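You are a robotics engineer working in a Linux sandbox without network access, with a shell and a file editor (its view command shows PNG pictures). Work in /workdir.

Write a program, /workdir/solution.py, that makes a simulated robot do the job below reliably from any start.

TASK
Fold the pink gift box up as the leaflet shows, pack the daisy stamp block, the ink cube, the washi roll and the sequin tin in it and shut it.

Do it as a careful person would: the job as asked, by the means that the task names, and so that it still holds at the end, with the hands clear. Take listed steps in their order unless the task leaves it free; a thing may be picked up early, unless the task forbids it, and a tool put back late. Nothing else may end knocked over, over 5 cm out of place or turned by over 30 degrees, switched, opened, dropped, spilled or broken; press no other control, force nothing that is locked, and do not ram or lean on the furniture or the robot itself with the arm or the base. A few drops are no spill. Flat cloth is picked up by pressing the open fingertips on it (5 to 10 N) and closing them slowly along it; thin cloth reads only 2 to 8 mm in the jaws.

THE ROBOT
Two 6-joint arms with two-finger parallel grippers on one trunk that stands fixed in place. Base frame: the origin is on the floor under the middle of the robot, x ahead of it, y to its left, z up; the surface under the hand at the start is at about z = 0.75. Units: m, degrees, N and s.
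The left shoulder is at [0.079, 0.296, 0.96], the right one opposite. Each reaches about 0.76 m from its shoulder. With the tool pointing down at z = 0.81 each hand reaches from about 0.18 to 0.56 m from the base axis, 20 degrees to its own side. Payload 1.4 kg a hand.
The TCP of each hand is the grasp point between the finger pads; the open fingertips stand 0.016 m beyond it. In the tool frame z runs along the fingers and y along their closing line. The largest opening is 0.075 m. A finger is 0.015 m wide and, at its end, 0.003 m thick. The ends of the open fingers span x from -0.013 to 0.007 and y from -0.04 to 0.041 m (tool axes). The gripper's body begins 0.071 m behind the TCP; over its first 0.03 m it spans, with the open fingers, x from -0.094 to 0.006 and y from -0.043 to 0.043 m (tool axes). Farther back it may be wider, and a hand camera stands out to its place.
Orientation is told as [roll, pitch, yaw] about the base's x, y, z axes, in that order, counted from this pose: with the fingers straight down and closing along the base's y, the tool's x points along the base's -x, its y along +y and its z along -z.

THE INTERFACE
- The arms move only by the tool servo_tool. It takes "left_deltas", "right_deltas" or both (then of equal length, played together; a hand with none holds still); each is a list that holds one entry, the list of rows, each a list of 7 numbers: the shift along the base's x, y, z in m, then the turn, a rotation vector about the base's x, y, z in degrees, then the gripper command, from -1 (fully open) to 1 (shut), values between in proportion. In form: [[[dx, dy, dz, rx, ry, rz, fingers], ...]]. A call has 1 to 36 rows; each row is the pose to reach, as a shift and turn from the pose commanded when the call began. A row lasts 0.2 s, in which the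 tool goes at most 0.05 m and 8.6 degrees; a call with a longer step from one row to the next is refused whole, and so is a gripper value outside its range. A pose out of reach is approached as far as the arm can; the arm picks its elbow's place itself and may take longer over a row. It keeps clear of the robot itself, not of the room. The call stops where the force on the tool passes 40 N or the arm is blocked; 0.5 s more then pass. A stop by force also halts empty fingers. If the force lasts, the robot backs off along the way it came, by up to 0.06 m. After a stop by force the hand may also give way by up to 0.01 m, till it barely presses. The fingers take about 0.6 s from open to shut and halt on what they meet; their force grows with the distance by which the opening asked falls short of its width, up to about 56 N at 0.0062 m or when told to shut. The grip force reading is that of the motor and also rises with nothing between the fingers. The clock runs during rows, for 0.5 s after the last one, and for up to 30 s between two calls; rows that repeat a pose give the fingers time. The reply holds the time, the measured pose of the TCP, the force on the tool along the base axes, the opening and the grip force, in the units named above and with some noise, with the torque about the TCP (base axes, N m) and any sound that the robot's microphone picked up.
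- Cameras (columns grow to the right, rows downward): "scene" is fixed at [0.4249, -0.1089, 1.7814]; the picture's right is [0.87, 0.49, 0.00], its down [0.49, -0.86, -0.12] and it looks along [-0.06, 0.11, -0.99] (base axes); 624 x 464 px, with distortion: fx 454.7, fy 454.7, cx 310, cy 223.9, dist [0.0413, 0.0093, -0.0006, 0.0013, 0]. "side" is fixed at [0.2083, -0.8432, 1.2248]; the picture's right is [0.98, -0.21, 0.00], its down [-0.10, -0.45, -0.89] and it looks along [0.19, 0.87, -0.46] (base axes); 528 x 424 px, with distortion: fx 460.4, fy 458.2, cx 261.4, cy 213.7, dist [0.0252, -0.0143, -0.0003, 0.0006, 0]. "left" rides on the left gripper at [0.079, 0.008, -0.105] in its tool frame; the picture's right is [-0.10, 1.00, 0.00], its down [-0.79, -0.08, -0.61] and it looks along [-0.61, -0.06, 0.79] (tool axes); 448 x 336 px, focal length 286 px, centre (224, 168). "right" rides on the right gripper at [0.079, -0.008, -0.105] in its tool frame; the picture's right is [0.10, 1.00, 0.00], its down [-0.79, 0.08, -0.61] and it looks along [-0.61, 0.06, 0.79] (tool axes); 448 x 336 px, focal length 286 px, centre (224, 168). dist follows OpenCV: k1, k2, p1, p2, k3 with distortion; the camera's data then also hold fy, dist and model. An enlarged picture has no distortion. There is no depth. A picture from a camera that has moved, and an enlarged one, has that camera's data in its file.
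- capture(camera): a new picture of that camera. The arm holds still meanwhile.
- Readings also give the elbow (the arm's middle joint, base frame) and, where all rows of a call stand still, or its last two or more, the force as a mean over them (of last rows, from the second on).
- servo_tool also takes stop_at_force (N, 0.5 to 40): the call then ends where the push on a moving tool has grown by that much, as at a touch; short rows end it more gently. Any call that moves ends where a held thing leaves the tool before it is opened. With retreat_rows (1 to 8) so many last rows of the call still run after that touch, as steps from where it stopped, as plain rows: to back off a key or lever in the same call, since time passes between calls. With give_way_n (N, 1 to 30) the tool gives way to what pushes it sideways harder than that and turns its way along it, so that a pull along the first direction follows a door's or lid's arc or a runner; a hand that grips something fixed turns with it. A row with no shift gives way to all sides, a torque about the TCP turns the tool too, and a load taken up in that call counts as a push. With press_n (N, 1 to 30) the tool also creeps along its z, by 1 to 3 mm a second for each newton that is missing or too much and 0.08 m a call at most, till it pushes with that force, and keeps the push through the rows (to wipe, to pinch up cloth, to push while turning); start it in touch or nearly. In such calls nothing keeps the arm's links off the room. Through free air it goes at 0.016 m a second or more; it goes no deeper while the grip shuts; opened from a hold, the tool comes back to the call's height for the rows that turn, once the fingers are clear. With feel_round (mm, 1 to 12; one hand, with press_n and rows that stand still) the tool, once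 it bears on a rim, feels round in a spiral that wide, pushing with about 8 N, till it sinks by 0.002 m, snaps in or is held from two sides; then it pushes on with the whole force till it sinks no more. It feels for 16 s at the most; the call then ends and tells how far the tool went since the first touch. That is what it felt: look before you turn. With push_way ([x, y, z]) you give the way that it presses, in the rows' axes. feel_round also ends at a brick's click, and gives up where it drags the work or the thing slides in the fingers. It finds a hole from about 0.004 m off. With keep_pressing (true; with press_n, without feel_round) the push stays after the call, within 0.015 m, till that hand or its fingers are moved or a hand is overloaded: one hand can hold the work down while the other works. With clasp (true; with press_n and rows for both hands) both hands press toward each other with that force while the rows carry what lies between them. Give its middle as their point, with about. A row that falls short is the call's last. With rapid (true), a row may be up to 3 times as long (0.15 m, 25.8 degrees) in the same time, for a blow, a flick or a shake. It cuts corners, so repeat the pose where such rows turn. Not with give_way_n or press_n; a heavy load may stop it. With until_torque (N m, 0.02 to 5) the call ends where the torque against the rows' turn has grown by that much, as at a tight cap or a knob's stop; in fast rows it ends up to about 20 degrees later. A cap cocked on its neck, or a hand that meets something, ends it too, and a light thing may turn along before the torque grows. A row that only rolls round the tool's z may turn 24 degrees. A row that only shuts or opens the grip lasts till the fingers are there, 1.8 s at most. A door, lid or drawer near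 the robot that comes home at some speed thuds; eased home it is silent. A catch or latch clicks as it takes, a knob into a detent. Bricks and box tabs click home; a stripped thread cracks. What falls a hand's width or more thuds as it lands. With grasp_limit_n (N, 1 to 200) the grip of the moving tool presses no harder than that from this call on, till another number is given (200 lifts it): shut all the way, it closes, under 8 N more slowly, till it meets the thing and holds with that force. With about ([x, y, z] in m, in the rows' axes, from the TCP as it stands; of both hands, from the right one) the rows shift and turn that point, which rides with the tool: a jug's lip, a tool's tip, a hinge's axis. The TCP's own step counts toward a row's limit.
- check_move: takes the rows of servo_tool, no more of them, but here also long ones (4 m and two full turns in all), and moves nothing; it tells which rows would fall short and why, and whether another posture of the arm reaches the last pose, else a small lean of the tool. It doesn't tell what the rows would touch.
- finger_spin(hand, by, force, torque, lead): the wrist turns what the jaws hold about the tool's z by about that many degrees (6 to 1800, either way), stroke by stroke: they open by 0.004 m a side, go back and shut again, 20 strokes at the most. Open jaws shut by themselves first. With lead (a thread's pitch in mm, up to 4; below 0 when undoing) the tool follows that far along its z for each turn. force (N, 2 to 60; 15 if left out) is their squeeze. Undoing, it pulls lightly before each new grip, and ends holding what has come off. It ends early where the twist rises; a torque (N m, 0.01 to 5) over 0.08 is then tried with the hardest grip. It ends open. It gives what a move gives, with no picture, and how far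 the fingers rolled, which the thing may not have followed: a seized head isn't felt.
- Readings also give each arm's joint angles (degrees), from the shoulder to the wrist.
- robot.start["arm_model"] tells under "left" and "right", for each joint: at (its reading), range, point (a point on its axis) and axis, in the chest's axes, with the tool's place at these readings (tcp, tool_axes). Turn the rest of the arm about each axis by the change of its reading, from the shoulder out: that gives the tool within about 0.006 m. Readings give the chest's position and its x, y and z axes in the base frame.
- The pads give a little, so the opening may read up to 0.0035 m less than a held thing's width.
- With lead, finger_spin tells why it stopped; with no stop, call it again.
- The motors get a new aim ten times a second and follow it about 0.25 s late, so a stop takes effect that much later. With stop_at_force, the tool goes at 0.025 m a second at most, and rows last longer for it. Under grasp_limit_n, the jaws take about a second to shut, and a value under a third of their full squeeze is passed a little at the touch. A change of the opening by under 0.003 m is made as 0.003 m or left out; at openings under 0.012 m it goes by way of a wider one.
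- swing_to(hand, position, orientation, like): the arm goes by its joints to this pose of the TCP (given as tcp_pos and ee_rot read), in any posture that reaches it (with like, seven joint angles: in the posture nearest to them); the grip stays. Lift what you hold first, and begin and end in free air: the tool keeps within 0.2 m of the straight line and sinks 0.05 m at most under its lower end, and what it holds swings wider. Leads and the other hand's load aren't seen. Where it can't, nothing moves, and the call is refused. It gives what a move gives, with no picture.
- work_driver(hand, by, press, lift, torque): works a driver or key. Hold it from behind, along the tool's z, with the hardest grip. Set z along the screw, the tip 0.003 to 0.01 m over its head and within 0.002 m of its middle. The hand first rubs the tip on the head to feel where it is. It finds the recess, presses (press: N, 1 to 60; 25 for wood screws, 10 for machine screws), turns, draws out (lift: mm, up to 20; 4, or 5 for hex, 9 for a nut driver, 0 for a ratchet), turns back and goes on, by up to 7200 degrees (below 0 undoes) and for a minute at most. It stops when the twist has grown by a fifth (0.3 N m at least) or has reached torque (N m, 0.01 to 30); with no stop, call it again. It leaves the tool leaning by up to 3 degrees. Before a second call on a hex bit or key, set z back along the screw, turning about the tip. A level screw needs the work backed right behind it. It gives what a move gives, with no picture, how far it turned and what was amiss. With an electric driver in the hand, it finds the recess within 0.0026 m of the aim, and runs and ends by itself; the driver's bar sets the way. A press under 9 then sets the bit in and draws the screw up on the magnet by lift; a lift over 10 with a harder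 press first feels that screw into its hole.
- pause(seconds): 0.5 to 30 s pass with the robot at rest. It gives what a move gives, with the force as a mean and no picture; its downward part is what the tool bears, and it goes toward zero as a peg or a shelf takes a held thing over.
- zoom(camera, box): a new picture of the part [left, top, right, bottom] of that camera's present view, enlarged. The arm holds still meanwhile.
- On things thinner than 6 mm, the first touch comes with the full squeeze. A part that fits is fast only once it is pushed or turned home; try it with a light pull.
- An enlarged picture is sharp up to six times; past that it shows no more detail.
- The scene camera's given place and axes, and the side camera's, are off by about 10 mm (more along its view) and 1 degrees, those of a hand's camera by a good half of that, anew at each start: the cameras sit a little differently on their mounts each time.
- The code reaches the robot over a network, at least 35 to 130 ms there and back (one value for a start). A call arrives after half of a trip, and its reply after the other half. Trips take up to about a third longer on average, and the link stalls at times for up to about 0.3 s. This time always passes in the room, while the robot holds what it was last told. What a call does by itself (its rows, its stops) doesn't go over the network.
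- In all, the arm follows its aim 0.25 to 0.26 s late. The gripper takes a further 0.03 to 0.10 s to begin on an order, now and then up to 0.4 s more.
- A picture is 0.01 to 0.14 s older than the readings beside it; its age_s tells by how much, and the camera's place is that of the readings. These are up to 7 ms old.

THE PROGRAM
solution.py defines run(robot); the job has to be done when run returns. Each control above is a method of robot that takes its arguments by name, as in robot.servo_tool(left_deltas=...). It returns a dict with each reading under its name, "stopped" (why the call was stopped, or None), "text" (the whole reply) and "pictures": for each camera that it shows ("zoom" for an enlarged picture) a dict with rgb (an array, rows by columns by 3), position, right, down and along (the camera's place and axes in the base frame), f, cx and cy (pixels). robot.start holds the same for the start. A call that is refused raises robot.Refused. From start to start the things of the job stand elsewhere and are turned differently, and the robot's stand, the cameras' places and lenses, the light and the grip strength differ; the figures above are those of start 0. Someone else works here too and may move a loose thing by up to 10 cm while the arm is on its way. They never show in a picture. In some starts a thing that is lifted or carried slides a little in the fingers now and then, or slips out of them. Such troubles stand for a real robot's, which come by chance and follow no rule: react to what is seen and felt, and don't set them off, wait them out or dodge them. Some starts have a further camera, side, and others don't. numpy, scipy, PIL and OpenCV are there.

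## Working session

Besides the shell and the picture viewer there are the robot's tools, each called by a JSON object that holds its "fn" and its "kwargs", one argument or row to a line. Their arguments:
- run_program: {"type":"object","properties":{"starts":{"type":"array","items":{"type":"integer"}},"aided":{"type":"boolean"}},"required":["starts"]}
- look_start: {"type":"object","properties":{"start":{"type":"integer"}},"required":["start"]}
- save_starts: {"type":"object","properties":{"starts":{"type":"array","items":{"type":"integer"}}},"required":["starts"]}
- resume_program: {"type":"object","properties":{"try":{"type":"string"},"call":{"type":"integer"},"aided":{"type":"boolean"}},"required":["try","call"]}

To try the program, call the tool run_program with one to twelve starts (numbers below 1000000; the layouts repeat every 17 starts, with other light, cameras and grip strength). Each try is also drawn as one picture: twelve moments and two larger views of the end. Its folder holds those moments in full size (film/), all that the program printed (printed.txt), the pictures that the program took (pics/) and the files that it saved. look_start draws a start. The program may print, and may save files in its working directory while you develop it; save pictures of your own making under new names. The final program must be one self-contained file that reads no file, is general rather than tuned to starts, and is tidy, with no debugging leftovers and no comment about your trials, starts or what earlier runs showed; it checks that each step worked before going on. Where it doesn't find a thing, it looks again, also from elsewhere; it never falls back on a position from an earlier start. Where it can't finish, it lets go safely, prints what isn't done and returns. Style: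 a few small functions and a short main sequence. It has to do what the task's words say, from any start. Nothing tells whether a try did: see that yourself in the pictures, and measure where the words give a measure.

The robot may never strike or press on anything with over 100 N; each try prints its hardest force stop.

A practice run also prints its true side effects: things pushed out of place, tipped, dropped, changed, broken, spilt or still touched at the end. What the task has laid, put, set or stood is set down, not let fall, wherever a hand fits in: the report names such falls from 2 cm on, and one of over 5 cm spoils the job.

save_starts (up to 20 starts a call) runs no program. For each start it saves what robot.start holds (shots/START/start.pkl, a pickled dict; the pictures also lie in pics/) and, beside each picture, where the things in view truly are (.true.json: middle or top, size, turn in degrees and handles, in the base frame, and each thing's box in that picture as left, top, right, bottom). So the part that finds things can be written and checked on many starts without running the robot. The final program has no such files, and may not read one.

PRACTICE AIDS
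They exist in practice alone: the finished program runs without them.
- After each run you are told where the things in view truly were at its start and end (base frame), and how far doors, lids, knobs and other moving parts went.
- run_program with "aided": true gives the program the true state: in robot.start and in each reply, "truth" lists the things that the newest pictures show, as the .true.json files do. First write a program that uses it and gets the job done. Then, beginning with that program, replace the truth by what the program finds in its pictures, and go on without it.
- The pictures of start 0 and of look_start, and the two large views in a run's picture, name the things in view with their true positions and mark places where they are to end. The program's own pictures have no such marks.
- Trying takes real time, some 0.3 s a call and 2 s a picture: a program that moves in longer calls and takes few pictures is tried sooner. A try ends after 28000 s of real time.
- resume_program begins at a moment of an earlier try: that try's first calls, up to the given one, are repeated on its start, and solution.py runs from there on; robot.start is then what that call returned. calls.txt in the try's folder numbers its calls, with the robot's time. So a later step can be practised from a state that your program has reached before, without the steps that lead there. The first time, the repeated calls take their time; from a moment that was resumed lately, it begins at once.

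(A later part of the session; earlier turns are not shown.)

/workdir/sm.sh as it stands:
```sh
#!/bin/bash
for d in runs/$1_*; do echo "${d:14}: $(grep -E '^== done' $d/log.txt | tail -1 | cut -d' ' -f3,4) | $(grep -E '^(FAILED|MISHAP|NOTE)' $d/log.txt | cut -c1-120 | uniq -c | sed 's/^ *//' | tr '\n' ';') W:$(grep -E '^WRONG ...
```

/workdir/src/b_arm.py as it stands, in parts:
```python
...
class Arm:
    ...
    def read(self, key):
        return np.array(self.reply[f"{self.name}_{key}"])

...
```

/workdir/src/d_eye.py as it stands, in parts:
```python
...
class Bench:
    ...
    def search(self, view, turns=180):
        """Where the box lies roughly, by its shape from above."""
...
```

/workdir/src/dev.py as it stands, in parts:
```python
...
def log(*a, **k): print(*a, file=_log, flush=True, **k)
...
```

View /workdir/v1.png

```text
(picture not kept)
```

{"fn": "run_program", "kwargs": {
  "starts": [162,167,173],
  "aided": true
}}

```text
start 162: the program ran to its end; ended at 1726 s after 715 calls; force stops 0; side effects: none; picture: runs/134_start162/film.png
truly, at the start (base frame, m): pink gift box middle [0.398, -0.153, 0.751], turned -177.0 degrees; daisy stamp block middle [0.499, 0.195, 0.768], turned -88.0 degrees; pink gift box inside top [0.398, -0.155, 0.753], turned -177.0 degrees; ink cube middle [0.497, 0.115, 0.768], turned -98.0 degrees; washi roll middle [0.409, 0.198, 0.768], turned 88.0 degrees; sequin tin middle [0.407, 0.118, 0.767], turned -82.0 degrees; order board middle [0.453, 0.156, 0.754], turned -92.0 degrees; pink gift box right side middle [0.278, -0.16, 0.751], turned to 0.0 degrees (shut 90.0, open 0.0); pink gift box inner wall middle [0.389, 0.012, 0.751], turned to 0.0 degrees (shut 90.0,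 open 0.0); pink gift box right front ear middle [0.272, -0.047, 0.751], turned to -0.0 degrees (shut 90.0, open 0.0); pink gift box wall top middle [0.391, -0.015, 0.751], turned to -0.0 degrees (shut 90.0, open 0.0); pink gift box front wall middle [0.392, -0.043, 0.751], turned to -0.0 degrees (shut 90.0, open 0.0); pink gift box right back ear middle [0.284, -0.27, 0.751], turned to 0.0 degrees (shut 90.0, open 0.0); pink gift box back wall middle [0.404, -0.264, 0.751], turned to -0.0 degrees (shut 90.0, open 0.0); pink gift box left side middle [0.519, -0.147, 0.751], turned to 0.0 degrees (shut 90.0, open 0.0); pink gift box left front ear middle [0.513, -0.035, 0.751], turned to -0.0 degrees (shut 90.0, open 0.0)
truly, at the end (base frame, m): pink gift box middle [0.39, -0.142, 0.751], turned -178.0 degrees; daisy stamp block middle [0.352, -0.174, 0.763], turned -177.0 degrees; pink gift box inside top [0.39, -0.144, 0.753], turned -178.0 degrees; ink cube middle [0.43, -0.165, 0.763], turned -162.0 degrees; washi roll middle [0.35, -0.116, 0.763], turned 26.0 degrees; sequin tin middle [0.429, -0.108, 0.762], turned -129.0 degrees; pink gift box right back ear middle [0.324, -0.228, 0.776], turned to 89.9 degrees (shut 90.0, open 0.0); pink gift box back wall middle [0.394, -0.229, 0.776], turned to 87.5 degrees (shut 90.0, open 0.0); pink gift box left back ear middle [0.463, -0.222, 0.776], turned to 89.4 degrees (shut 90.0, open 0.0); pink gift box right lid wing middle [0.299, -0.15, 0.777], turned to 93.1 degrees (shut 90.0, open 0.0); pink gift box right side middle [0.293, -0.146, 0.776], turned to 89.7 degrees (shut 90.0, open 0.0); pink gift box lid middle [0.39, -0.149, 0.796], turned to 94.8 degrees (shut 90.0, open 0.0)
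truly, parts that move: pink gift box right side turns from 90 (shut) to 0 (open) degrees: 0 at the start, 0 to 144 on the way, 89.7 at the end; pink gift box inner wall turns from 90 (shut) to 0 (open) degrees: 0 at the start, -1.1 to 108.5 on the way, 88 at the end; pink gift box right front ear turns from 90 (shut) to 0 (open) degrees: -0 at the start, -22.2 to 152.3 on the way, 89.6 at the end; pink gift box wall top turns from 90 (shut) to 0 (open) degrees: -0 at the start, -0 to 98.6 on the way, 91.1 at the end; pink gift box front wall turns from 90 (shut) to 0 (open) degrees: -0 at the start, -0.1 to 90.8 on the way, 89.4 at the end; pink gift box right back ear turns from 90 (shut) to 0 (open) degrees: 0 at the start, -22.2 to 151.4 on the way, 89.9 at the end; pink gift box back wall turns from 90 (shut) to 0 (open) degrees: -0 at the start, -0.1 to 90.5 on the way, 87.5 at the end; pink gift box left side turns from 90 (shut) to 0 (open) degrees: 0 at the start, 0 to 142.4 on the way, 89.5 at the end

start 167: the program ran to its end; ended at 1662 s after 695 calls; force stops 0; side effects: none; picture: runs/134_start167/film.png
truly, at the start (base frame, m): pink gift box middle [0.51, -0.159, 0.751], turned 166.0 degrees; daisy stamp block middle [0.635, 0.145, 0.768], turned -128.0 degrees; pink gift box inside top [0.509, -0.16, 0.753], turned 166.0 degrees; ink cube middle [0.581, 0.085, 0.768], turned -138.0 degrees; washi roll middle [0.568, 0.205, 0.768], turned 48.0 degrees; sequin tin middle [0.514, 0.145, 0.767], turned -122.0 degrees; pink gift box right side middle [0.393, -0.129, 0.751], turned to 0.0 degrees (shut 90.0, open 0.0); pink gift box right front ear middle [0.421, -0.02, 0.751], turned to -0.0 degrees (shut 90.0, open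 0.0); pink gift box right back ear middle [0.366, -0.236, 0.751], turned to 0.0 degrees (shut 90.0, open 0.0); pink gift box front wall middle [0.537, -0.051, 0.751], turned to -0.0 degrees (shut 90.0, open 0.0); pink gift box right lid wing middle [0.349, -0.344, 0.751], turned to 0.0 degrees (shut 90.0, open 0.0); pink gift box wall top middle [0.544, -0.025, 0.751], turned to -0.0 degrees (shut 90.0, open 0.0); pink gift box back wall middle [0.483, -0.266, 0.751], turned to -0.0 degrees (shut 90.0, open 0.0); pink gift box inner wall middle [0.55, 0.001, 0.751], turned to 0.0 degrees (shut 90.0, open 0.0); pink gift box lid middle [0.457, -0.368, 0.751], turned to 0.0 degrees (shut 90.0, open 0.0)
truly, at the end (base frame, m): pink gift box middle [0.415, -0.141, 0.751], turned -171.0 degrees; daisy stamp block middle [0.383, -0.182, 0.763], turned -171.0 degrees; pink gift box inside top [0.415, -0.142, 0.753], turned -171.0 degrees; ink cube middle [0.458, -0.159, 0.763], turned -139.0 degrees; washi roll middle [0.37, -0.117, 0.763], turned -12.0 degrees; sequin tin middle [0.448, -0.103, 0.762], turned -156.0 degrees; pink gift box right lid wing middle [0.334, -0.227, 0.865], turned to 86.4 degrees (shut 90.0, open 0.0); pink gift box lid middle [0.429, -0.231, 0.868], turned to 54.4 degrees (shut 90.0, open 0.0); pink gift box right back ear middle [0.358, -0.233, 0.776], turned to 90.0 degrees (shut 90.0, open 0.0); pink gift box lid flap middle [0.423, -0.19, 0.956], turned to 40.4 degrees (shut 90.0, open 0.0); pink gift box back wall middle [0.43, -0.24, 0.771], turned to 52.9 degrees (shut 90.0, open 0.0); pink gift box right side middle [0.319, -0.155, 0.776], turned to 88.8 degrees (shut 90.0, open 0.0); pink gift box left lid wing middle [0.516, -0.198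, 0.865], turned to 92.9 degrees (shut 90.0, open 0.0)
truly, parts that move: pink gift box right side turns from 90 (shut) to 0 (open) degrees: 0 at the start, 0 to 143.8 on the way, 88.8 at the end; pink gift box right front ear turns from 90 (shut) to 0 (open) degrees: -0 at the start, -21.6 to 142.9 on the way, 90.5 at the end; pink gift box right back ear turns from 90 (shut) to 0 (open) degrees: 0 at the start, -21.6 to 151.1 on the way, 90 at the end; pink gift box front wall turns from 90 (shut) to 0 (open) degrees: -0 at the start, -0.1 to 91.3 on the way, 90.5 at the end; pink gift box right lid wing turns from 90 (shut) to 0 (open) degrees: 0 at the start, 0 to 154.8 on the way, 86.4 at the end; pink gift box wall top turns from 90 (shut) to 0 (open) degrees: -0 at the start, -0 to 98 on the way, 81.1 at the end; pink gift box back wall turns from 90 (shut) to 0 (open) degrees: -0 at the start, -0.2 to 90.5 on the way, 52.9 at the end; pink gift box inner wall turns from 90 (shut) to 0 (open) degrees: 0 at the start, 0 to 108.4 on the way, 98.1 at the end

start 173: the program ran to its end; ended at 1758 s after 754 calls; force stops 0; side effects: none; picture: runs/134_start173/film.png
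truly, at the start (base frame, m): pink gift box middle [0.552, -0.21, 0.751], turned 159.0 degrees; daisy stamp block middle [0.492, 0.154, 0.768], turned -45.0 degrees; pink gift box inside top [0.551, -0.212, 0.753], turned 159.0 degrees; ink cube middle [0.544, 0.093, 0.768], turned -55.0 degrees; washi roll middle [0.424, 0.095, 0.768], turned 131.0 degrees; sequin tin middle [0.476, 0.034, 0.767], turned -39.0 degrees; pink gift box right side middle [0.439, -0.167, 0.751], turned to 0.0 degrees (shut 90.0, open 0.0); pink gift box right back ear middle [0.4, -0.27, 0.751], turned to 0.0 degrees (shut 90.0, open 0.0); pink gift box right front ear middle [0.479, -0.062, 0.751], turned to -0.0 degrees (shut 90.0, open 0.0); pink gift box right lid wing middle [0.37, -0.375, 0.751], turned to 0.0 degrees (shut 90.0, open 0.0); pink gift box back wall middle [0.512, -0.313, 0.751], turned to -0.0 degrees (shut 90.0, open 0.0); pink gift box front wall middle [0.591, -0.106, 0.751], turned to -0.0 degrees (shut 90.0, open 0.0); order board middle [0.484, 0.094, 0.754], turned -49.0 degrees; pink gift box wall top middle [0.601, -0.081, 0.751], turned to -0.0 degrees (shut 90.0, open 0.0); pink gift box lid middle [0.475, -0.412, 0.751], turned to 0.0 degrees (shut 90.0, open 0.0); pink gift box inner wall middle [0.611, -0.056, 0.751], turned to 0.0 degrees (shut 90.0, open 0.0)
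truly, at the end (base frame, m): pink gift box middle [0.418, -0.142, 0.751], turned -179.0 degrees; daisy stamp block middle [0.38, -0.184, 0.763], turned -74.0 degrees; pink gift box inside top [0.418, -0.144, 0.753], turned -179.0 degrees; ink cube middle [0.458, -0.177, 0.763], turned -74.0 degrees; washi roll middle [0.382, -0.131, 0.763], turned 81.0 degrees; sequin tin middle [0.462, -0.128, 0.762], turned -82.0 degrees; pink gift box right back ear middle [0.349, -0.226, 0.776], turned to 89.4 degrees (shut 90.0, open 0.0); pink gift box back wall middle [0.419, -0.23, 0.776], turned to 87.5 degrees (shut 90.0, open 0.0); pink gift box right lid wing middle [0.327, -0.148, 0.777], turned to 92.7 degrees (shut 90.0, open 0.0); pink gift box left back ear middle [0.488, -0.225, 0.775], turned to 89.5 degrees (shut 90.0, open 0.0); pink gift box right side middle [0.321, -0.143, 0.776], turned to 89.8 degrees (shut 90.0, open 0.0); pink gift box lid middle [0.418, -0.149, 0.796], turned to 94.8 degrees (shut 90.0, open 0.0)
truly, parts that move: pink gift box right side turns from 90 (shut) to 0 (open) degrees: 0 at the start, 0 to 143.5 on the way, 89.8 at the end; pink gift box right back ear turns from 90 (shut) to 0 (open) degrees: 0 at the start, -20.7 to 152.1 on the way, 89.4 at the end; pink gift box right front ear turns from 90 (shut) to 0 (open) degrees: -0 at the start, -20.8 to 152.2 on the way, 89.6 at the end; pink gift box right lid wing turns from 90 (shut) to 0 (open) degrees: 0 at the start, 0 to 155.7 on the way, 92.7 at the end; pink gift box back wall turns from 90 (shut) to 0 (open) degrees: -0 at the start, -0.3 to 90.5 on the way, 87.5 at the end; pink gift box front wall turns from 90 (shut) to 0 (open) degrees: -0 at the start, -0.1 to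 91.1 on the way, 89.4 at the end; pink gift box wall top turns from 90 (shut) to 0 (open) degrees: -0 at the start, -0 to 98.3 on the way, 94.2 at the end; pink gift box lid turns from 90 (shut) to 0 (open) degrees: 0 at the start, -0.8 to 94.8 on the way, 94.8 at the end
```

```bash
cd /workdir; ./sm.sh 134; sed -n '/== done 6/,$p' runs/134_start167/log.txt | cut -c1-190; echo; sed -n '/== done 6/,$p' runs/134_start162/log.txt | cut -c1-190
```

```text
162: 7 shut_lid |  W:
167: 7 shut_lid | 1 MISHAP the lid does not stay shut |  the lid is caught ['swing_lid_over', 'lower_lid']; W:place,lid,back,flap,
173: 7 shut_lid | 1 NOTE  the sequin tin is not held well;1 MISHAP the lid does not stay shut |  the finger has slipped off the front wall ['swing_lid_over']; W:
== done 6 pack_things call 615 sim 1484 real 1541
  look#48 [ 398. -152.] -0.2 sc 133 off [0 0 0 0 0] back 33(33.0) #cam 
goal 392 -150 0
hold l [-3 76 47] e [-5 -7  6] F [-4  4 24] Ty0.1 o42/0 box [ 2 -3  0 -1  0] 
12 r [ -3 -64 162] e [-3  1 -1] F [ 1 -2  0] Ty0.0 o0/0 box [ 2 -2  1 -1  0] lid:13
30 r [ -1 -36 140] e [-1  2  2] F [ 0 -2  3] Ty0.0 o0/0 box [ 2 -2  0 -1  0] back:90 lid:31
60 r [ -1  -2 100] e [-1 -1 -2] F [ 0 -1  2] Ty0.0 o0/1 box [ 2 -2  0 -1  0] lid:62
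horn l [ 0 76 39] e [ 0  5 -6] F [-1  2 -2] Ty-0.0 o33/0 box [ 2 -7  0  0  0] lid:64
70 r [-1  7 85] e [-1  0 -1] F [ 0 -1  2] Ty0.1 o0/1 box [ 2 -7  0  0  0] lid:73
levered l [-2 80 37] e [-2  5 -4] F [-3  3  0] Ty-0.0 o18/0 box [  2 -10   0   0   0] flap:66
76 r [-1 10 78] e [-1  0  2] F [ 0 -2  3] Ty0.1 o0/1 box [  2 -10   0   0   0] flap:64 lid:77
84 r [ 0 13 66] e [0 0 4] F [-1 -2  5] Ty0.1 o0/1 box [  3 -10   0   0   0] flap:46 lid:84
pressed r [ 1 14 59] e [1 0 7] F [-2 -3 13] Ty0.1 o0/0 box [  3 -11   0   0   0] flap:20 lid:87
  look#49 [ 404. -162.] -0.2 sc 119 off [-1  0  0  0  0] lid 42(39.2) back 34(36.4) flap 40(40.4) #cam 
hold l [-1 71 58] e [-2 -8  7] F [-2  5 22] Ty0.0 o44/8 box [ 0 -2  0  0  0] back:37 nbe:87
MISHAP the lid does not stay shut |  the lid is caught ['swing_lid_over', 'lower_lid']
  elsewhere? [ 4.4 65.6  0.   0.   0.  16. ]
  look#50 [ 419. -145.] 9.6 sc 30 off [0 9 0 0 0] lid 85(54.4) back 92(52.9) flap 64(40.4) #cam 
WRONG place
WRONG lid
WRONG back
WRONG flap
== done 7 shut_lid call 695 sim 1662 real 1816

== done 6 pack_things call 659 sim 1600 real 1718
  look#50 [ 377. -151.] 0.8 sc 101 off [0 1 0 0 0] back 32(32.9) #cam 
goal 381 -150 0
hold l [-1 73 57] e [-4 -8  4] F [ 1 -2 17] Ty0.1 o44/8 box [0 1 1 0 0] inner:96 top:83
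12 r [ -2 -64 163] e [-2  1  0] F [ 2 -3  1] Ty0.0 o0/31 box [0 1 1 0 0] inner:89 lid:11 top:90
30 r [ -2 -35 141] e [-2  3  4] F [ 0 -1  2] Ty0.0 o0/32 box [0 2 0 0 0] back:90 lid:30
60 r [-3 -1 99] e [-3  0 -3] F [-1 -2  1] Ty0.0 o0/31 box [0 2 0 0 0] lid:62 top:91
horn l [-1 71 45] e [-1  0  0] F [ 0  0 -2] Ty0.0 o33/0 box [0 2 0 0 0] inner:88
70 r [-3  4 91] e [-3 -3  5] F [-3 -9 13] Ty0.1 o0/32 box [0 2 0 0 0] lid:67
levered l [ 3 81 38] e [ 3  6 -4] F [-1  3  0] Ty0.0 o19/0 box [6 8 0 1 0] flap:101 lid:69
76 r [ 3 11 81] e [3 1 5] F [-2 -3  6] Ty0.0 o0/31 box [6 8 0 2 0] back:89 lid:74
84 r [ 2 11 63] e [ 2 -2  1] F [-1 -2  4] Ty0.0 o0/31 box [6 7 0 2 0] back:87 flap:111 lid:88
pressed r [-1 12 52] e [-1 -2  0] F [-1 -2  8] Ty0.1 o0/32 box [5 9 0 2 0] flap:85 lid:95 ns:90
  elsewhere? [119.1 178.6   0.    0.    0.  -32. ]
  look#51 [ 382. -143.] 2.8 sc 39 off [1 1 0 0 0] lid 92(94.8) back 88(87.5) flap 90(?) #cam 
== done 7 shut_lid call 715 sim 1726 real 1924
```

```bash
cd /workdir && sed -n '346,512p' src/e_steps.py; sed -n '/== done 2/,/== done 3/p' runs/134_start173/log.txt | cut -c1-170
```

```text
def fold_ears(bench):
    for end in "back", "front":
        fold_ear(bench, f"near {end} ear")
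        fold_ear(bench, f"far {end} ear")
        bench.let_go()
    if bench.angles["far side"] < UPRIGHT - 5:
        bench.angles["far side"] = UPRIGHT
        carry(bench, bench.right, bench.place)  # the pinch sets the wall upright again


def toward(degrees):
    return cos(degrees) * Y + sin(degrees) * Z


def lean(degrees, out=22):
    """The hand closes along the box and leans toward its front."""
    return turn(X, -degrees) @ turn(Y, -out) @ DOWN


FRONT_HINGE = np.array([-20, 86.5, HALF_CARD])


def raise_front(arm, first):
    """Slip a finger under the inner wall and raise the front wall by it."""
    def under(front):
        lever = np.interp(front, (27, 63), (30, 27))
        return FRONT_HINGE + 48.2 * toward(front) + lever * toward(front + 35) + 4 * toward(front - 55)

    start, before = under(first) if first > 10 else FRONT_HINGE + (0, 78, 6), 0 * Z
    arm.travel(arm.other.frame, start + 31 * Y, lean(41), 0, -1)
    arm.settle()
    arm.go(start, pace=6)
    show(None, arm, 'under')  #dev
    for front in np.arange(90, first - 5, -9)[::-1]:
        push, gap = 2.5 * toward(front + 100), np.interp(front, (45, 90), (0, 50))
        arm.follow(under(front), lean(min(50, 41 + front / 3)), gap, push - before, (-1.5, -6, -16), (1.5, 1, 5))
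        before = push
        if front % 45 == 0: show(None, arm, front)  #dev


def raise_front_again(arm, first):
    """Push a front wall upright that has sprung back with its inner wall already folded over."""
    def outside(front):
        return FRONT_HINGE + 36 * toward(front) + 2 * toward(front - 90)

    arm.travel(arm.other.frame, outside(first) + 45 * Y, lean(52), 38, 1)
    arm.settle()
    for front in np.linspace(first, 90, 6):
        arm.plan(outside(front), pace=6)
    arm.go(push=-3 * Y)
    show(None, arm, 'again')  #dev
    arm.finger = -1


def roll_over(arm, first):
    """Roll the inner wall over the ears, while the other finger comes up behind the front wall."""
    before = -2.5 * Y
    for over in range(first, 214, 8):
        at = FRONT_HINGE + 48.2 * Z + 6.6 * toward(min(over, 185)) + 28 * toward(over) + 3 * toward(over - 90)
        tilt = np.interp(over, (115, 150, 185, 213), (50, 45, 33, 18))
        gap = (89 + np.interp(over, (115, 150, 185), (15, 6, 0)) - at[1]) / cos(tilt)
        push = -3.5 * Y - np.interp(over, (115, 180, 200, 213), (2, 5, 8, 7)) * Z
        inward = -3 if over < 190 else -6  # too hard a push wedges the front wall between the sides
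        arm.follow(at, lean(tilt), gap, push - before, (-1.5, inward, -12), (1.5, -2.5, -2))
        before = push
        if globals().get('ABORT') and over == ABORT[0]: ABORT.pop(0); raise Stuck('test')  #dev
        if over in (149, 181, 213): show(None, arm, (over, (arm.push @ arm.frame[:3, :3]).round().astype(int).tolist()))  #dev


def click_tabs(arm):
    """Pinch the double wall at its foot, then wipe it down till the tabs click into their slots."""
    R = arm.first_reachable(arm.frame, [(-20, 75, 35)], (lean(0, out) for out in range(22, 45, 4)))
    arm.finger, arm.q, arm.clicked = 1, arm.joints(), False
    arm.go((-20, 88, 24), R, 30, -3 * Z, rows=8)
    show(None, arm, 'upright')  #dev
    for force in (10, 16, 21):
        if arm.at()[2] > 12:
            arm.go((-20, 88, arm.at()[2] - 12), push=-force * Z, pace=4)
            show(None, arm, 'low')  #dev
    if arm.at()[2] > 35:
        raise Stuck("the inner wall is caught on the ears")
    for grip in (8.5, 7.5, 9.5) * 2:
        arm.go((-20, 88, arm.at()[2]), gap=10, push=-3 * Z, grip=4, rows=10, squeeze=35)
        show(None, arm, 'squeezed')  #dev
        if arm.opening() < 6:
            raise Stuck("the double wall is not between the fingers")
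        arm.plan(gap=16, grip=16, rows=3).go((-20, 88, 30), push=4 * Z, pace=5)
        if arm.at()[2] < 25:
            arm.go(push=7 * Z)
        arm.go(gap=10, push=0 * Z, grip=grip, rows=5)
        show(None, arm, 'gripped')  #dev
        for force in (8, 13, 18, 22):
            if not arm.clicked and arm.at()[2] > 15:
                arm.go((-20, 88, 32 - force), push=-force * Z, grip=grip, rows=3)
                show(None, arm, 'drawn')  #dev
        arm.plan((-20, 88, arm.at()[2]), push=0 * Z, grip=grip).go(gap=20, rows=3)
        if arm.clicked:
            break
        arm.go((-20, 88, 12), pace=4)
    arm.finger = 0
    arm.plan((-20, 83, 20), gap=75).go((-20, 83, 75))


def lift_inner_wall(bench):
    """Bend the wall top up so that a finger fits under the inner wall. A light squeeze spares the next crease."""
    def attempt():
        stroke(bench, "top", 51.8, -25, 90, next(heels), roll=48, squeeze=next(squeezes))

    heels, squeezes, angles = cycle(HEELS), cycle((9, 9, CLAMP)), bench.angles
    until(bench, lambda: angles["front"] + angles["top"] > 14, attempt, "the inner wall would not lift", 10, "top")


def fold_front(bench):
    def locked():
        front, inner = bench.angles["front"], bench.angles["inner"]
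        return front > 60 if bench.left.clicked else min(front, inner) > 80

    def attempt():
        lift_inner_wall(bench)
        hold(bench, bench.right, (-20, -40), turn(X, 22) @ DOWN, 4)
        sprung = bench.angles["front"] > 30 and bench.angles["top"] + bench.angles["inner"] > 45
        (raise_front_again if sprung else raise_front)(bench.left, max(0, bench.angles["front"]))
        roll_over(bench.left, 149 if sprung else 133)
        click_tabs(bench.left)
        bench.angles.update(dict.fromkeys(("near side", "far side", "near front ear", "far front ear"), 89))
        inspect(bench, bench.left, "front", 50 * Y)

    until(bench, locked, attempt, "the front wall did not lock", 4, "front")
    bench.angles.update(front=89, top=82, inner=97)


def on_lid(back, lid, along, under=0):
    """A point of the lid, so far along from its hinge and under its middle plane."""
    out = 180 - back - lid
    return HALF_CARD * Z - 86.5 * Y + 48.2 * toward(180 - back) + along * toward(out) + under * toward(out - 90)


def raise_back(bench):
    """Lift the lid by its flap, so that the back wall's crease takes a set."""
    arm = bench.right

    def grip(back, depth=20):
        flap = bench.angles["flap"]
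        return on_lid(back, 0, 162.8 + depth * cos(flap), depth * sin(flap)), lean(flap + 0.72 * back - 78)

    def attempt():
        first = bench.angles["back"]
        arm.travel(bench.place, *grip(first, 70), 34)
        hold(bench, bench.left, (0, 30), lean(22), 4)
        arm.go(*grip(first))
        arm.settle(2)
        arm.go(gap=3, grip=0, rows=4, squeeze=20)
        for back in np.linspace(first, 84, 9):
            arm.plan(*grip(back), push=1.2 * toward(90 - back), grip=0)
        arm.go(grip=0, rows=45, squeeze=20)
        show(bench, arm, 'up')  #dev
        for back in (75, 65, 55, 46):
            arm.plan(*grip(back), push=0 * Z, grip=0)
        arm.play(squeeze=20)
        arm.plan(gap=30).plan(*grip(46, 60)).go(grip(46, 60)[0] + 60 * Z)
        bench.angles["back"] = 35
        inspect(bench, bench.left, "back", 0 * Z)

    move_box(bench, *HANDY)
    until(bench, lambda: bench.angles["back"] > 22, attempt, "the back wall would not come up", 3, "back")

== done 2 fold_ears call 280 sim 691 real 689
roll r [ 14 -26   1] e [-4 -1 -1] F [-2  0 24] Ty-0.2 o53/0 box [0 0 1 1 0] inner:-1 top:2
  look#20 [ 407. -234.] -10.7 sc 165 off [ 0 -1  1  0  0] top 1(1.5) #cam 
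roll r [  5 -23   3] e [-8 -1  2] F [-4  0 24] Ty-0.2 o55/4 box [ 0  2  1 -1  0] inner:15 top:45
  look#21 [ 407. -237.] -10.6 sc 165 off [ 0 -1  1  0  0] top 17(18.0) #cam 
hold r [-22 -37   5] e [-3  2  1] F [ 0  0 31] Ty0.0 o3/0 box [ 0 -1  0  0  0] ffe:87 top:18
under l [-14 188  -1] e [ 6 24 -9] F [-3  8  3] Ty-0.0 o0/28 box [ 0 -1  0  0  0] inner:-1 top:11
0 l [-12 181  17] e [ 8 19  1] F [0 7 2] Ty0.0 o0/27 box [ 0 -1  0  0  0] inner:7 top:30
45 l [-24 125  67] e [-4 -4  4] F [ 0  3 -2] Ty-0.0 o0/28 box [ 0 -1  0  0  0] front:48 inner:8 top:35
90 l [-18  72  77] e [ 2 -2  3] F [-2  4  2] Ty0.0 o50/0 box [ 0 -1  0  0  0] ffe:88 front:83 top:34
(149, [0, -2, -4]) l [-22  58  66] e [-2  0 -4] F [-2  3  3] Ty-0.0 o53/1 box [ 0 -1  0  0  0] ffe:94 front:91 inner:11 nfe:92 top:43
(181, [-1, -2, -4]) l [-20  51  53] e [ 0 -1  0] F [-2  4  5] Ty0.0 o47/0 box [ 0 -1  0  0  0] ffe:99 inner:13 nfe:101 ns:85 top:65
(213, [0, -4, -8]) l [-18  53  43] e [ 2 -2  6] F [-3  7 11] Ty-0.0 o36/2 box [ 0 -1  0  0  0] ffe:98 fs:88 inner:33 nfe:98 ns:88 top:73
TEXT ['stopped in row 8 (left hand): the held thing left the tool; the commanded pose is now the measured one']
upright l [-15  84  33] e [ 5 -4  9] F [-3  4  6] Ty-0.0 o30/2 box [ 0 -1  0  0  0] ffe:92 fs:90 inner:36 nfe:92 ns:90 top:98
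low l [-17  83   8] e [  3  -5 -12] F [ 0 -1 13] Ty-0.1 o29/1 box [ 0 -1  0  0  0] inner:57
squeezed l [-17  86   7] e [ 3 -2 -1] F [ 3 -3  5] Ty0.2 o9/29 box [ 0 -1  0  0  0] ffe:90 fs:88 inner:109 nfe:90 ns:88 top:72
gripped l [-19  88  27] e [ 1  0 -3] F [ 3 -3  2] Ty0.0 o9/10 box [ 0 -1  0  0  0] front:90 inner:100 top:80
TEXT ['heard: click, click']
drawn l [-19  86  26] e [ 1 -2  2] F [-3  3 13] Ty-0.1 o10/11 box [ 0 -1  0  0  0] 
  look#22 [ 407. -238.] -10.7 sc 153 off [-1  0  0  1  0] front 88(?) top 83(?) inner 97(?) #cam 
== done 3 fold_front call 369 sim 862 real 883
```

```bash
cd /workdir && cat > st1.py <<'E'
import glob,re
ds=sorted(glob.glob('runs/*_start*'),key=lambda d:int(re.search(r'runs/(\d+)',d)[1]))
for d in ds:
    n=int(re.search(r'runs/(\d+)',d)[1])
    if n<118: continue
    try: L=open(d+'/log.txt').read()
    except: continue
    m=re.search(r'== done 6.*',L,re.S)
    if not m: continue
    out=[]
    for l in m[0].splitlines():
        w=l.split()
        if not w: continue
        f=lambda k:re.search(k+r' \[([^\]]*)\]',l)[1].split()
        a=lambda k:(re.search(r'\b'+k+r':(-?\d+)',l) or [0,''])[1]
        if w[0]=='hold': out.append('H%s,%s b%s'%(*f('l')[1:],f('box')[1]))
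        if w[0]=='horn': out.append('h e%s,%s b%s'%(*f('e')[1:],f('box')[1]))
        if w[0]=='70': out.append('70 F%s l%s f%s'%(f('F')[2],a('lid'),a('flap')))
        if w[0]=='levered': out.append('L e%s,%s b%s f%s'%(*f('e')[1:],f('box')[1],a('flap')))
        if w[0]=='84': out.append('84 f%s'%a('flap'))
        if w[0]=='MISHAP': out.append('!!')
    print(d[5:].replace('start',''),'|'.join(out))
E
python3 st1.py | tail -62
```

```text
121_55 H70,56 b2|h e0,1 b2|70 F10 l68 f|L e3,-2 b6 f98|84 f110
121_70 H75,60 b0|h e0,0 b1|70 F8 l66 f|L e9,-7 b10 f99|84 f111
121_72 H73,56 b2|h e1,1 b-1|70 F14 l66 f|L e8,-1 b8 f102|84 f111
121_66 H74,58 b2|h e-1,1 b2|70 F11 l66 f|L e5,-1 b7 f99|84 f111
121_67 H77,60 b-1|h e-2,2 b-1|70 F11 l67 f|L e4,-3 b6 f100|84 f110
121_69 H70,56 b1|h e-1,1 b2|70 F9 l68 f|L e5,-3 b6 f97|84 f112
121_57 H72,56 b1|h e0,1 b2|70 F8 l67 f|L e5,-3 b6 f99|84 f112
121_68 H71,57 b2|h e0,0 b2|70 F9 l68 f|L e5,-3 b6 f100|84 f112
121_61 H73,59 b0|h e-1,2 b0|70 F9 l68 f|L e4,-2 b4 f100|84 f113
121_65 H72,65 b1|h e-3,5 b1|70 F11 l68 f|L e1,1 b6 f99|84 f111
121_44 H73,59 b-1|h e-2,2 b0|70 F11 l67 f|L e5,-3 b6 f101|84 f111
122_88 H71,48 b1|h e2,-2 b-2|70 F9 l67 f60|L e9,-4 b4 f97|84 f108
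122_76 H73,55 b0|h e-1,0 b1|70 F9 l67 f|L e5,-3 b7 f99|84 f110
122_77 H70,54 b0|h e0,-1 b3|70 F9 l66 f|L e7,-2 b8 f99|84 f112
122_78 H72,62 b-1|h e-1,4 b0|70 F13 l67 f67|L e6,1 b7 f100|84 f111
122_81 H73,56 b0|h e0,1 b1|70 F11 l68 f|L e4,-1 b6 f99|84 f111
122_79 H68,53 b-1|h e0,-1 b0|70 F8 l67 f|L e5,-3 b7 f99|84 f112
122_85 H71,56 b1|h e-1,-2 b1|70 F11 l67 f|L e7,-4 b8 f101|84 f110
122_80 H76,57 b1|h e0,-1 b1|70 F9 l67 f|L e5,-3 b7 f99|84 f112
122_73 H68,59 b0|h e-1,3 b0|70 F12 l67 f|L e4,-2 b6 f99|84 f110
122_63 H77,58 b1|h e0,-1 b1|70 F10 l67 f|L e6,-3 b8 f100|84 f110
122_75 H71,59 b1|h e-1,1 b1|70 F11 l66 f|L e9,-2 b11 f99|84 f110
123_95 H72,60 b0|h e-1,2 b0|70 F11 l67 f|L e5,-3 b6 f100|84 f112
123_83 H71,57 b0|h e0,1 b0|70 F7 l67 f|L e4,-2 b6 f99|84 f111
123_91 H72,58 b1|h e-2,0 b1|70 F9 l68 f|L e5,-1 b6 f100|84 f112
123_86 H72,57 b2|h e-1,1 b2|70 F8 l66 f|L e7,-4 b9 f100|84 f112
123_89 H75,59 b1|h e-1,-1 b0|70 F13 l67 f|L e7,-3 b6 f100|84 f110
123_105 H73,48 b-1|h e1,-3 b0|70 F10 l67 f65|L e9,-5 b4 f97|84 f111
123_97 H78,58 b1|h e-1,0 b1|70 F8 l67 f|L e3,-2 b5 f98|84 f111
123_82 H72,63 b0|h e-5,3 b0|70 F11 l67 f|L e1,1 b5 f97|84 f109
123_93 H73,55 b0|h e0,-2 b3|70 F7 l68 f|L e5,-5 b7 f100|84 f111
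123_84 H76,60 b0|h e-1,2 b1|70 F9 l67 f|L e5,-2 b6 f100|84 f110
123_98 H75,56 b1|h e0,1 b1|70 F11 l67 f|L e5,-2 b6 f100|84 f111
123_87 H73,59 b0|h e-2,1 b0|70 F9 l67 f|L e6,-3 b6 f99|84 f111
128_113 H75,58 b1|h e-1,1 b1|70 F6 l69 f|L e2,-1 b4 f99|84 f110
128_121 H68,54 b0|h e0,0 b1|70 F11 l68 f|L e5,-3 b5 f100|84 f112
128_118 H80,61 b0|h e-2,3 b1|70 F10 l67 f|L e3,-1 b6 f100|84 f111
128_122 H72,46 b-1|h e1,-2 b0|70 F9 l66 f60|L e13,-8 b10 f98|84 f109
128_112 H68,59 b-1|h e-2,3 b0|70 F9 l67 f|L e5,1 b5 f98|84 f111
128_120 H68,57 b1|h e-1,1 b1|70 F12 l67 f|L e5,-4 b7 f100|84 f111
128_116 H72,61 b2|h e-2,4 b2|70 F7 l68 f|L e1,1 b5 f98|84 f111
128_95 H75,61 b0|h e-1,3 b1|70 F12 l67 f|L e6,-4 b7 f100|84 f113
128_119 H76,59 b0|h e-1,0 b0|70 F11 l67 f|L e5,-3 b6 f99|84 f111
129_133 H76,69 b1|h e-5,9 b1|70 F9 l67 f|L e1,0 b7 f101|84 f114
129_146 H71,60 b0|h e-2,4 b0|70 F12 l67 f|L e6,0 b7 f100|84 f111
129_130 H74,64 b1|h e-2,5 b0|70 F8 l66 f|L e5,1 b5 f99|84 f113
129_129 H73,59 b-1|h e-1,2 b0|70 F12 l67 f|L e5,-4 b6 f101|84 f111
129_139 H74,43 b0|!!|H72,43 b-1|!!|H75,45 b-1|h e1,0 b-1|70 F5 l67 f|L e11,-6 b5 f96|84 f106
129_112 H71,60 b0|h e-1,3 b0|70 F6 l68 f|L e4,2 b4 f99|84 f113
131_152 H74,58 b0|h e-2,2 b1|70 F11 l67 f|L e4,-2 b7 f99|84 f111
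132_122 H73,47 b0|h e2,-4 b0|70 F5 l66 f|L e12,-7 b8 f97|84 f110
132_130 H75,63 b1|h e-2,4 b1|70 F9 l67 f|L e4,0 b5 f100|84 f114
132_152 H69,56 b1|h e-2,2 b1|70 F11 l67 f|L e5,-2 b8 f100|84 f111
132_118 H77,60 b0|h e-2,2 b0|70 F10 l67 f|L e4,-2 b7 f100|84 f112
134_162 H73,57 b1|h e0,0 b2|70 F13 l67 f|L e6,-4 b8 f101|84 f111
134_167 H76,47 b-3|h e5,-6 b-7|70 F2 l73 f|L e5,-4 b-10 f66|84 f46|H71,58 b-2|!!
134_173 H72,42 b0|!!|H75,44 b-1|h e1,-4 b-1|70 F6 l67 f63|L e10,-6 b4 f96|84 f106
```

```bash
cd /workdir && cat > st2.py <<'E'
import glob,re
ds=sorted(glob.glob('runs/*_start*'),key=lambda d:int(re.search(r'runs/(\d+)',d)[1]))
for d in ds:
    n=int(re.search(r'runs/(\d+)',d)[1])
    if n<118: continue
    try: L=open(d+'/log.txt').read()
    except: continue
    m=re.search(r'== done 2.*?(== done 3|FAILED)',L,re.S)
    if not m: continue
    out=[];top=''
    for l in m[0].splitlines():
        w=l.split()
        if not w: continue
        f=lambda k:re.search(k+r' \[([^\]]*)\]',l)[1].split()
        a=lambda k:(re.search(r'\b'+k+r':(-?\d+)',l) or [0,''])[1]
        if w[0].startswith('look') and ' top ' in l and ' front ' not in l: top=re.search(r'top (\S+)',l)[1]
        if w[0]=='under': out.append('%s U e%s,%s F%s t%s f%s'%(top,*f('e')[1:],f('F')[1],a('top'),a('front')))
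        if w[0]=='45' : out.append('45 f%s t%s'%(a('front'),a('top')))
        if w[0]=='MISHAP': out.append('!!')
    print(d[5:].replace('start',''),int(d.split('start')[1])%17,'|'.join(out))
E
python3 st2.py | tail -60; ls runs/133_start162/film
```

```text
121_55 4 21(21.4) U e8,-5 F4 t f|45 f42 t37
121_70 2 21(18.4) U e10,-3 F6 t f|45 f44 t
121_72 4 23(23.3) U e11,-3 F6 t f|45 f47 t38
121_66 15 18(17.2) U e12,-2 F7 t f|45 f43 t32
121_67 16 16(17.8) U e12,-3 F7 t f|45 f45 t33
121_69 1 16(18.2) U e13,-1 F7 t f|45 f45 t33|!!
121_57 6 16(17.2) U e13,-2 F7 t f|45 f47 t32
121_68 0 18(18.8) U e13,-3 F7 t f|45 f44 t35
121_61 10 19(21.0) U e10,-1 F8 t f|45 f44 t37
121_65 14 19(18.5) U e9,0 F6 t f|45 f42 t34
121_44 10 20(21.9) U e9,-2 F6 t f|45 f44 t38
122_88 3 16(16.7) U e18,-9 F6 t f|45 f50 t32
122_76 8 17(17.0) U e13,-4 F9 t f|45 f45 t32
122_77 9 19(19.6) U e10,-6 F4 t f|45 f43 t35
122_78 10 !!|19(19.1) U e9,0 F6 t f
122_81 13 20(19.4) U e10,-3 F5 t f|45 f43 t35
122_79 11 17(17.4) U e13,-3 F6 t f|45 f46 t|!!
122_85 0 18(18.3) U e11,-3 F6 t f|45 f45 t
122_80 12 15(17.3) U e13,-4 F8 t f|45 f44 t33
122_73 5 18(17.6) U e10,-2 F8 t f|45 f43 t33
122_63 12 19(19.3) U e12,-4 F7 t f|45 f44 t35
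122_75 7 19(18.4) U e12,-2 F6 t f|45 f45 t33
122_74 6 22(20.2) U e9,-1 F6 t f|45 f44 t34
123_95 10 18(17.8) U e12,0 F9 t f|45 f47 t33
123_83 15 18(18.3) U e11,-3 F5 t f|45 f43 t35
123_91 6 14(16.2) U e15,-1 F11 t f|45 f47 t32
123_86 1 17(16.8) U e13,-2 F9 t f|45 f47 t32
123_89 4 19(19.3) U e12,-4 F7 t f|45 f47 t
123_105 3 16(16.4) U e17,-8 F6 t f|45 f49 t32
123_97 12 17(16.5) U e13,-4 F6 t f|45 f45 t
123_82 14 19(17.6) U e9,-2 F6 t f|45 f42 t32
123_93 8 21(21.7) U e10,-4 F6 t f|45 f44 t36
123_84 16 22(20.6) U e9,-2 F5 t f|45 f43 t37
123_98 13 17(17.5) U e13,-3 F8 t f|45 f45 t34
123_87 2 19(18.5) U e12,-3 F7 t f|45 f46 t
128_113 11 18(18.5) U e12,-3 F5 t f|45 f43 t35
128_121 2 16(16.6) U e14,-4 F9 t f|45 f46 t32
128_118 16 16(15.6) U e13,-1 F8 t f|45 f47 t29
128_122 3 17(16.6) U e18,-9 F7 t16 f|45 f48 t32
128_112 10 20(19.0) U e10,0 F7 t f|45 f46 t34
128_120 1 17(17.2) U e12,-2 F7 t f|45 f45 t34
128_116 14 18(18.9) U e9,-1 F5 t f|45 f43 t34
128_95 10 18(19.6) U e12,0 F7 t f|45 f47 t33
128_119 0 15(16.1) U e14,-3 F9 t f|45 f48 t32
129_133 14 16(16.0) U e18,3 F17 t f|45 f49 t27
129_146 10 18(18.0) U e12,0 F6 t f|45 f45 t34
129_130 11 !!|17(18.0) U e18,2 F12 t f|!!
129_129 10 18(17.8) U e11,-2 F8 t f|45 f46 t32
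129_139 3 23(22.1) U e13,-11 F4 t23 f|45 f44 t|!!|!!
129_112 10 24(23.7) U e7,0 F6 t f|45 f40 t42
131_152 16 19(19.5) U e10,-2 F6 t f|45 f43 t35
132_122 3 18(17.4) U e17,-9 F5 t f|45 f48 t34
132_130 11 18(19.0) U e11,1 F7 t f|45 f46 t32
132_152 16 17(17.5) U e12,-1 F7 t f|45 f46 t31|!!
132_118 16 14(16.2) U e13,-1 F8 t f|45 f46 t31
134_162 9 15(16.2) U e14,-4 F8 t f|45 f47 t30
134_167 14 19(16.7) U e8,-3 F3 t f|45 f41 t33
134_173 3 17(18.0) U e24,-9 F8 t11 f|45 f48 t35
00_0s.png
01_43s.png
02_114s.png
03_174s.png
04_274s.png
05_436s.png
06_609s.png
07_967s.png
08_1139s.png
09_1338s.png
10_1654s.png
11_1903s.png
```

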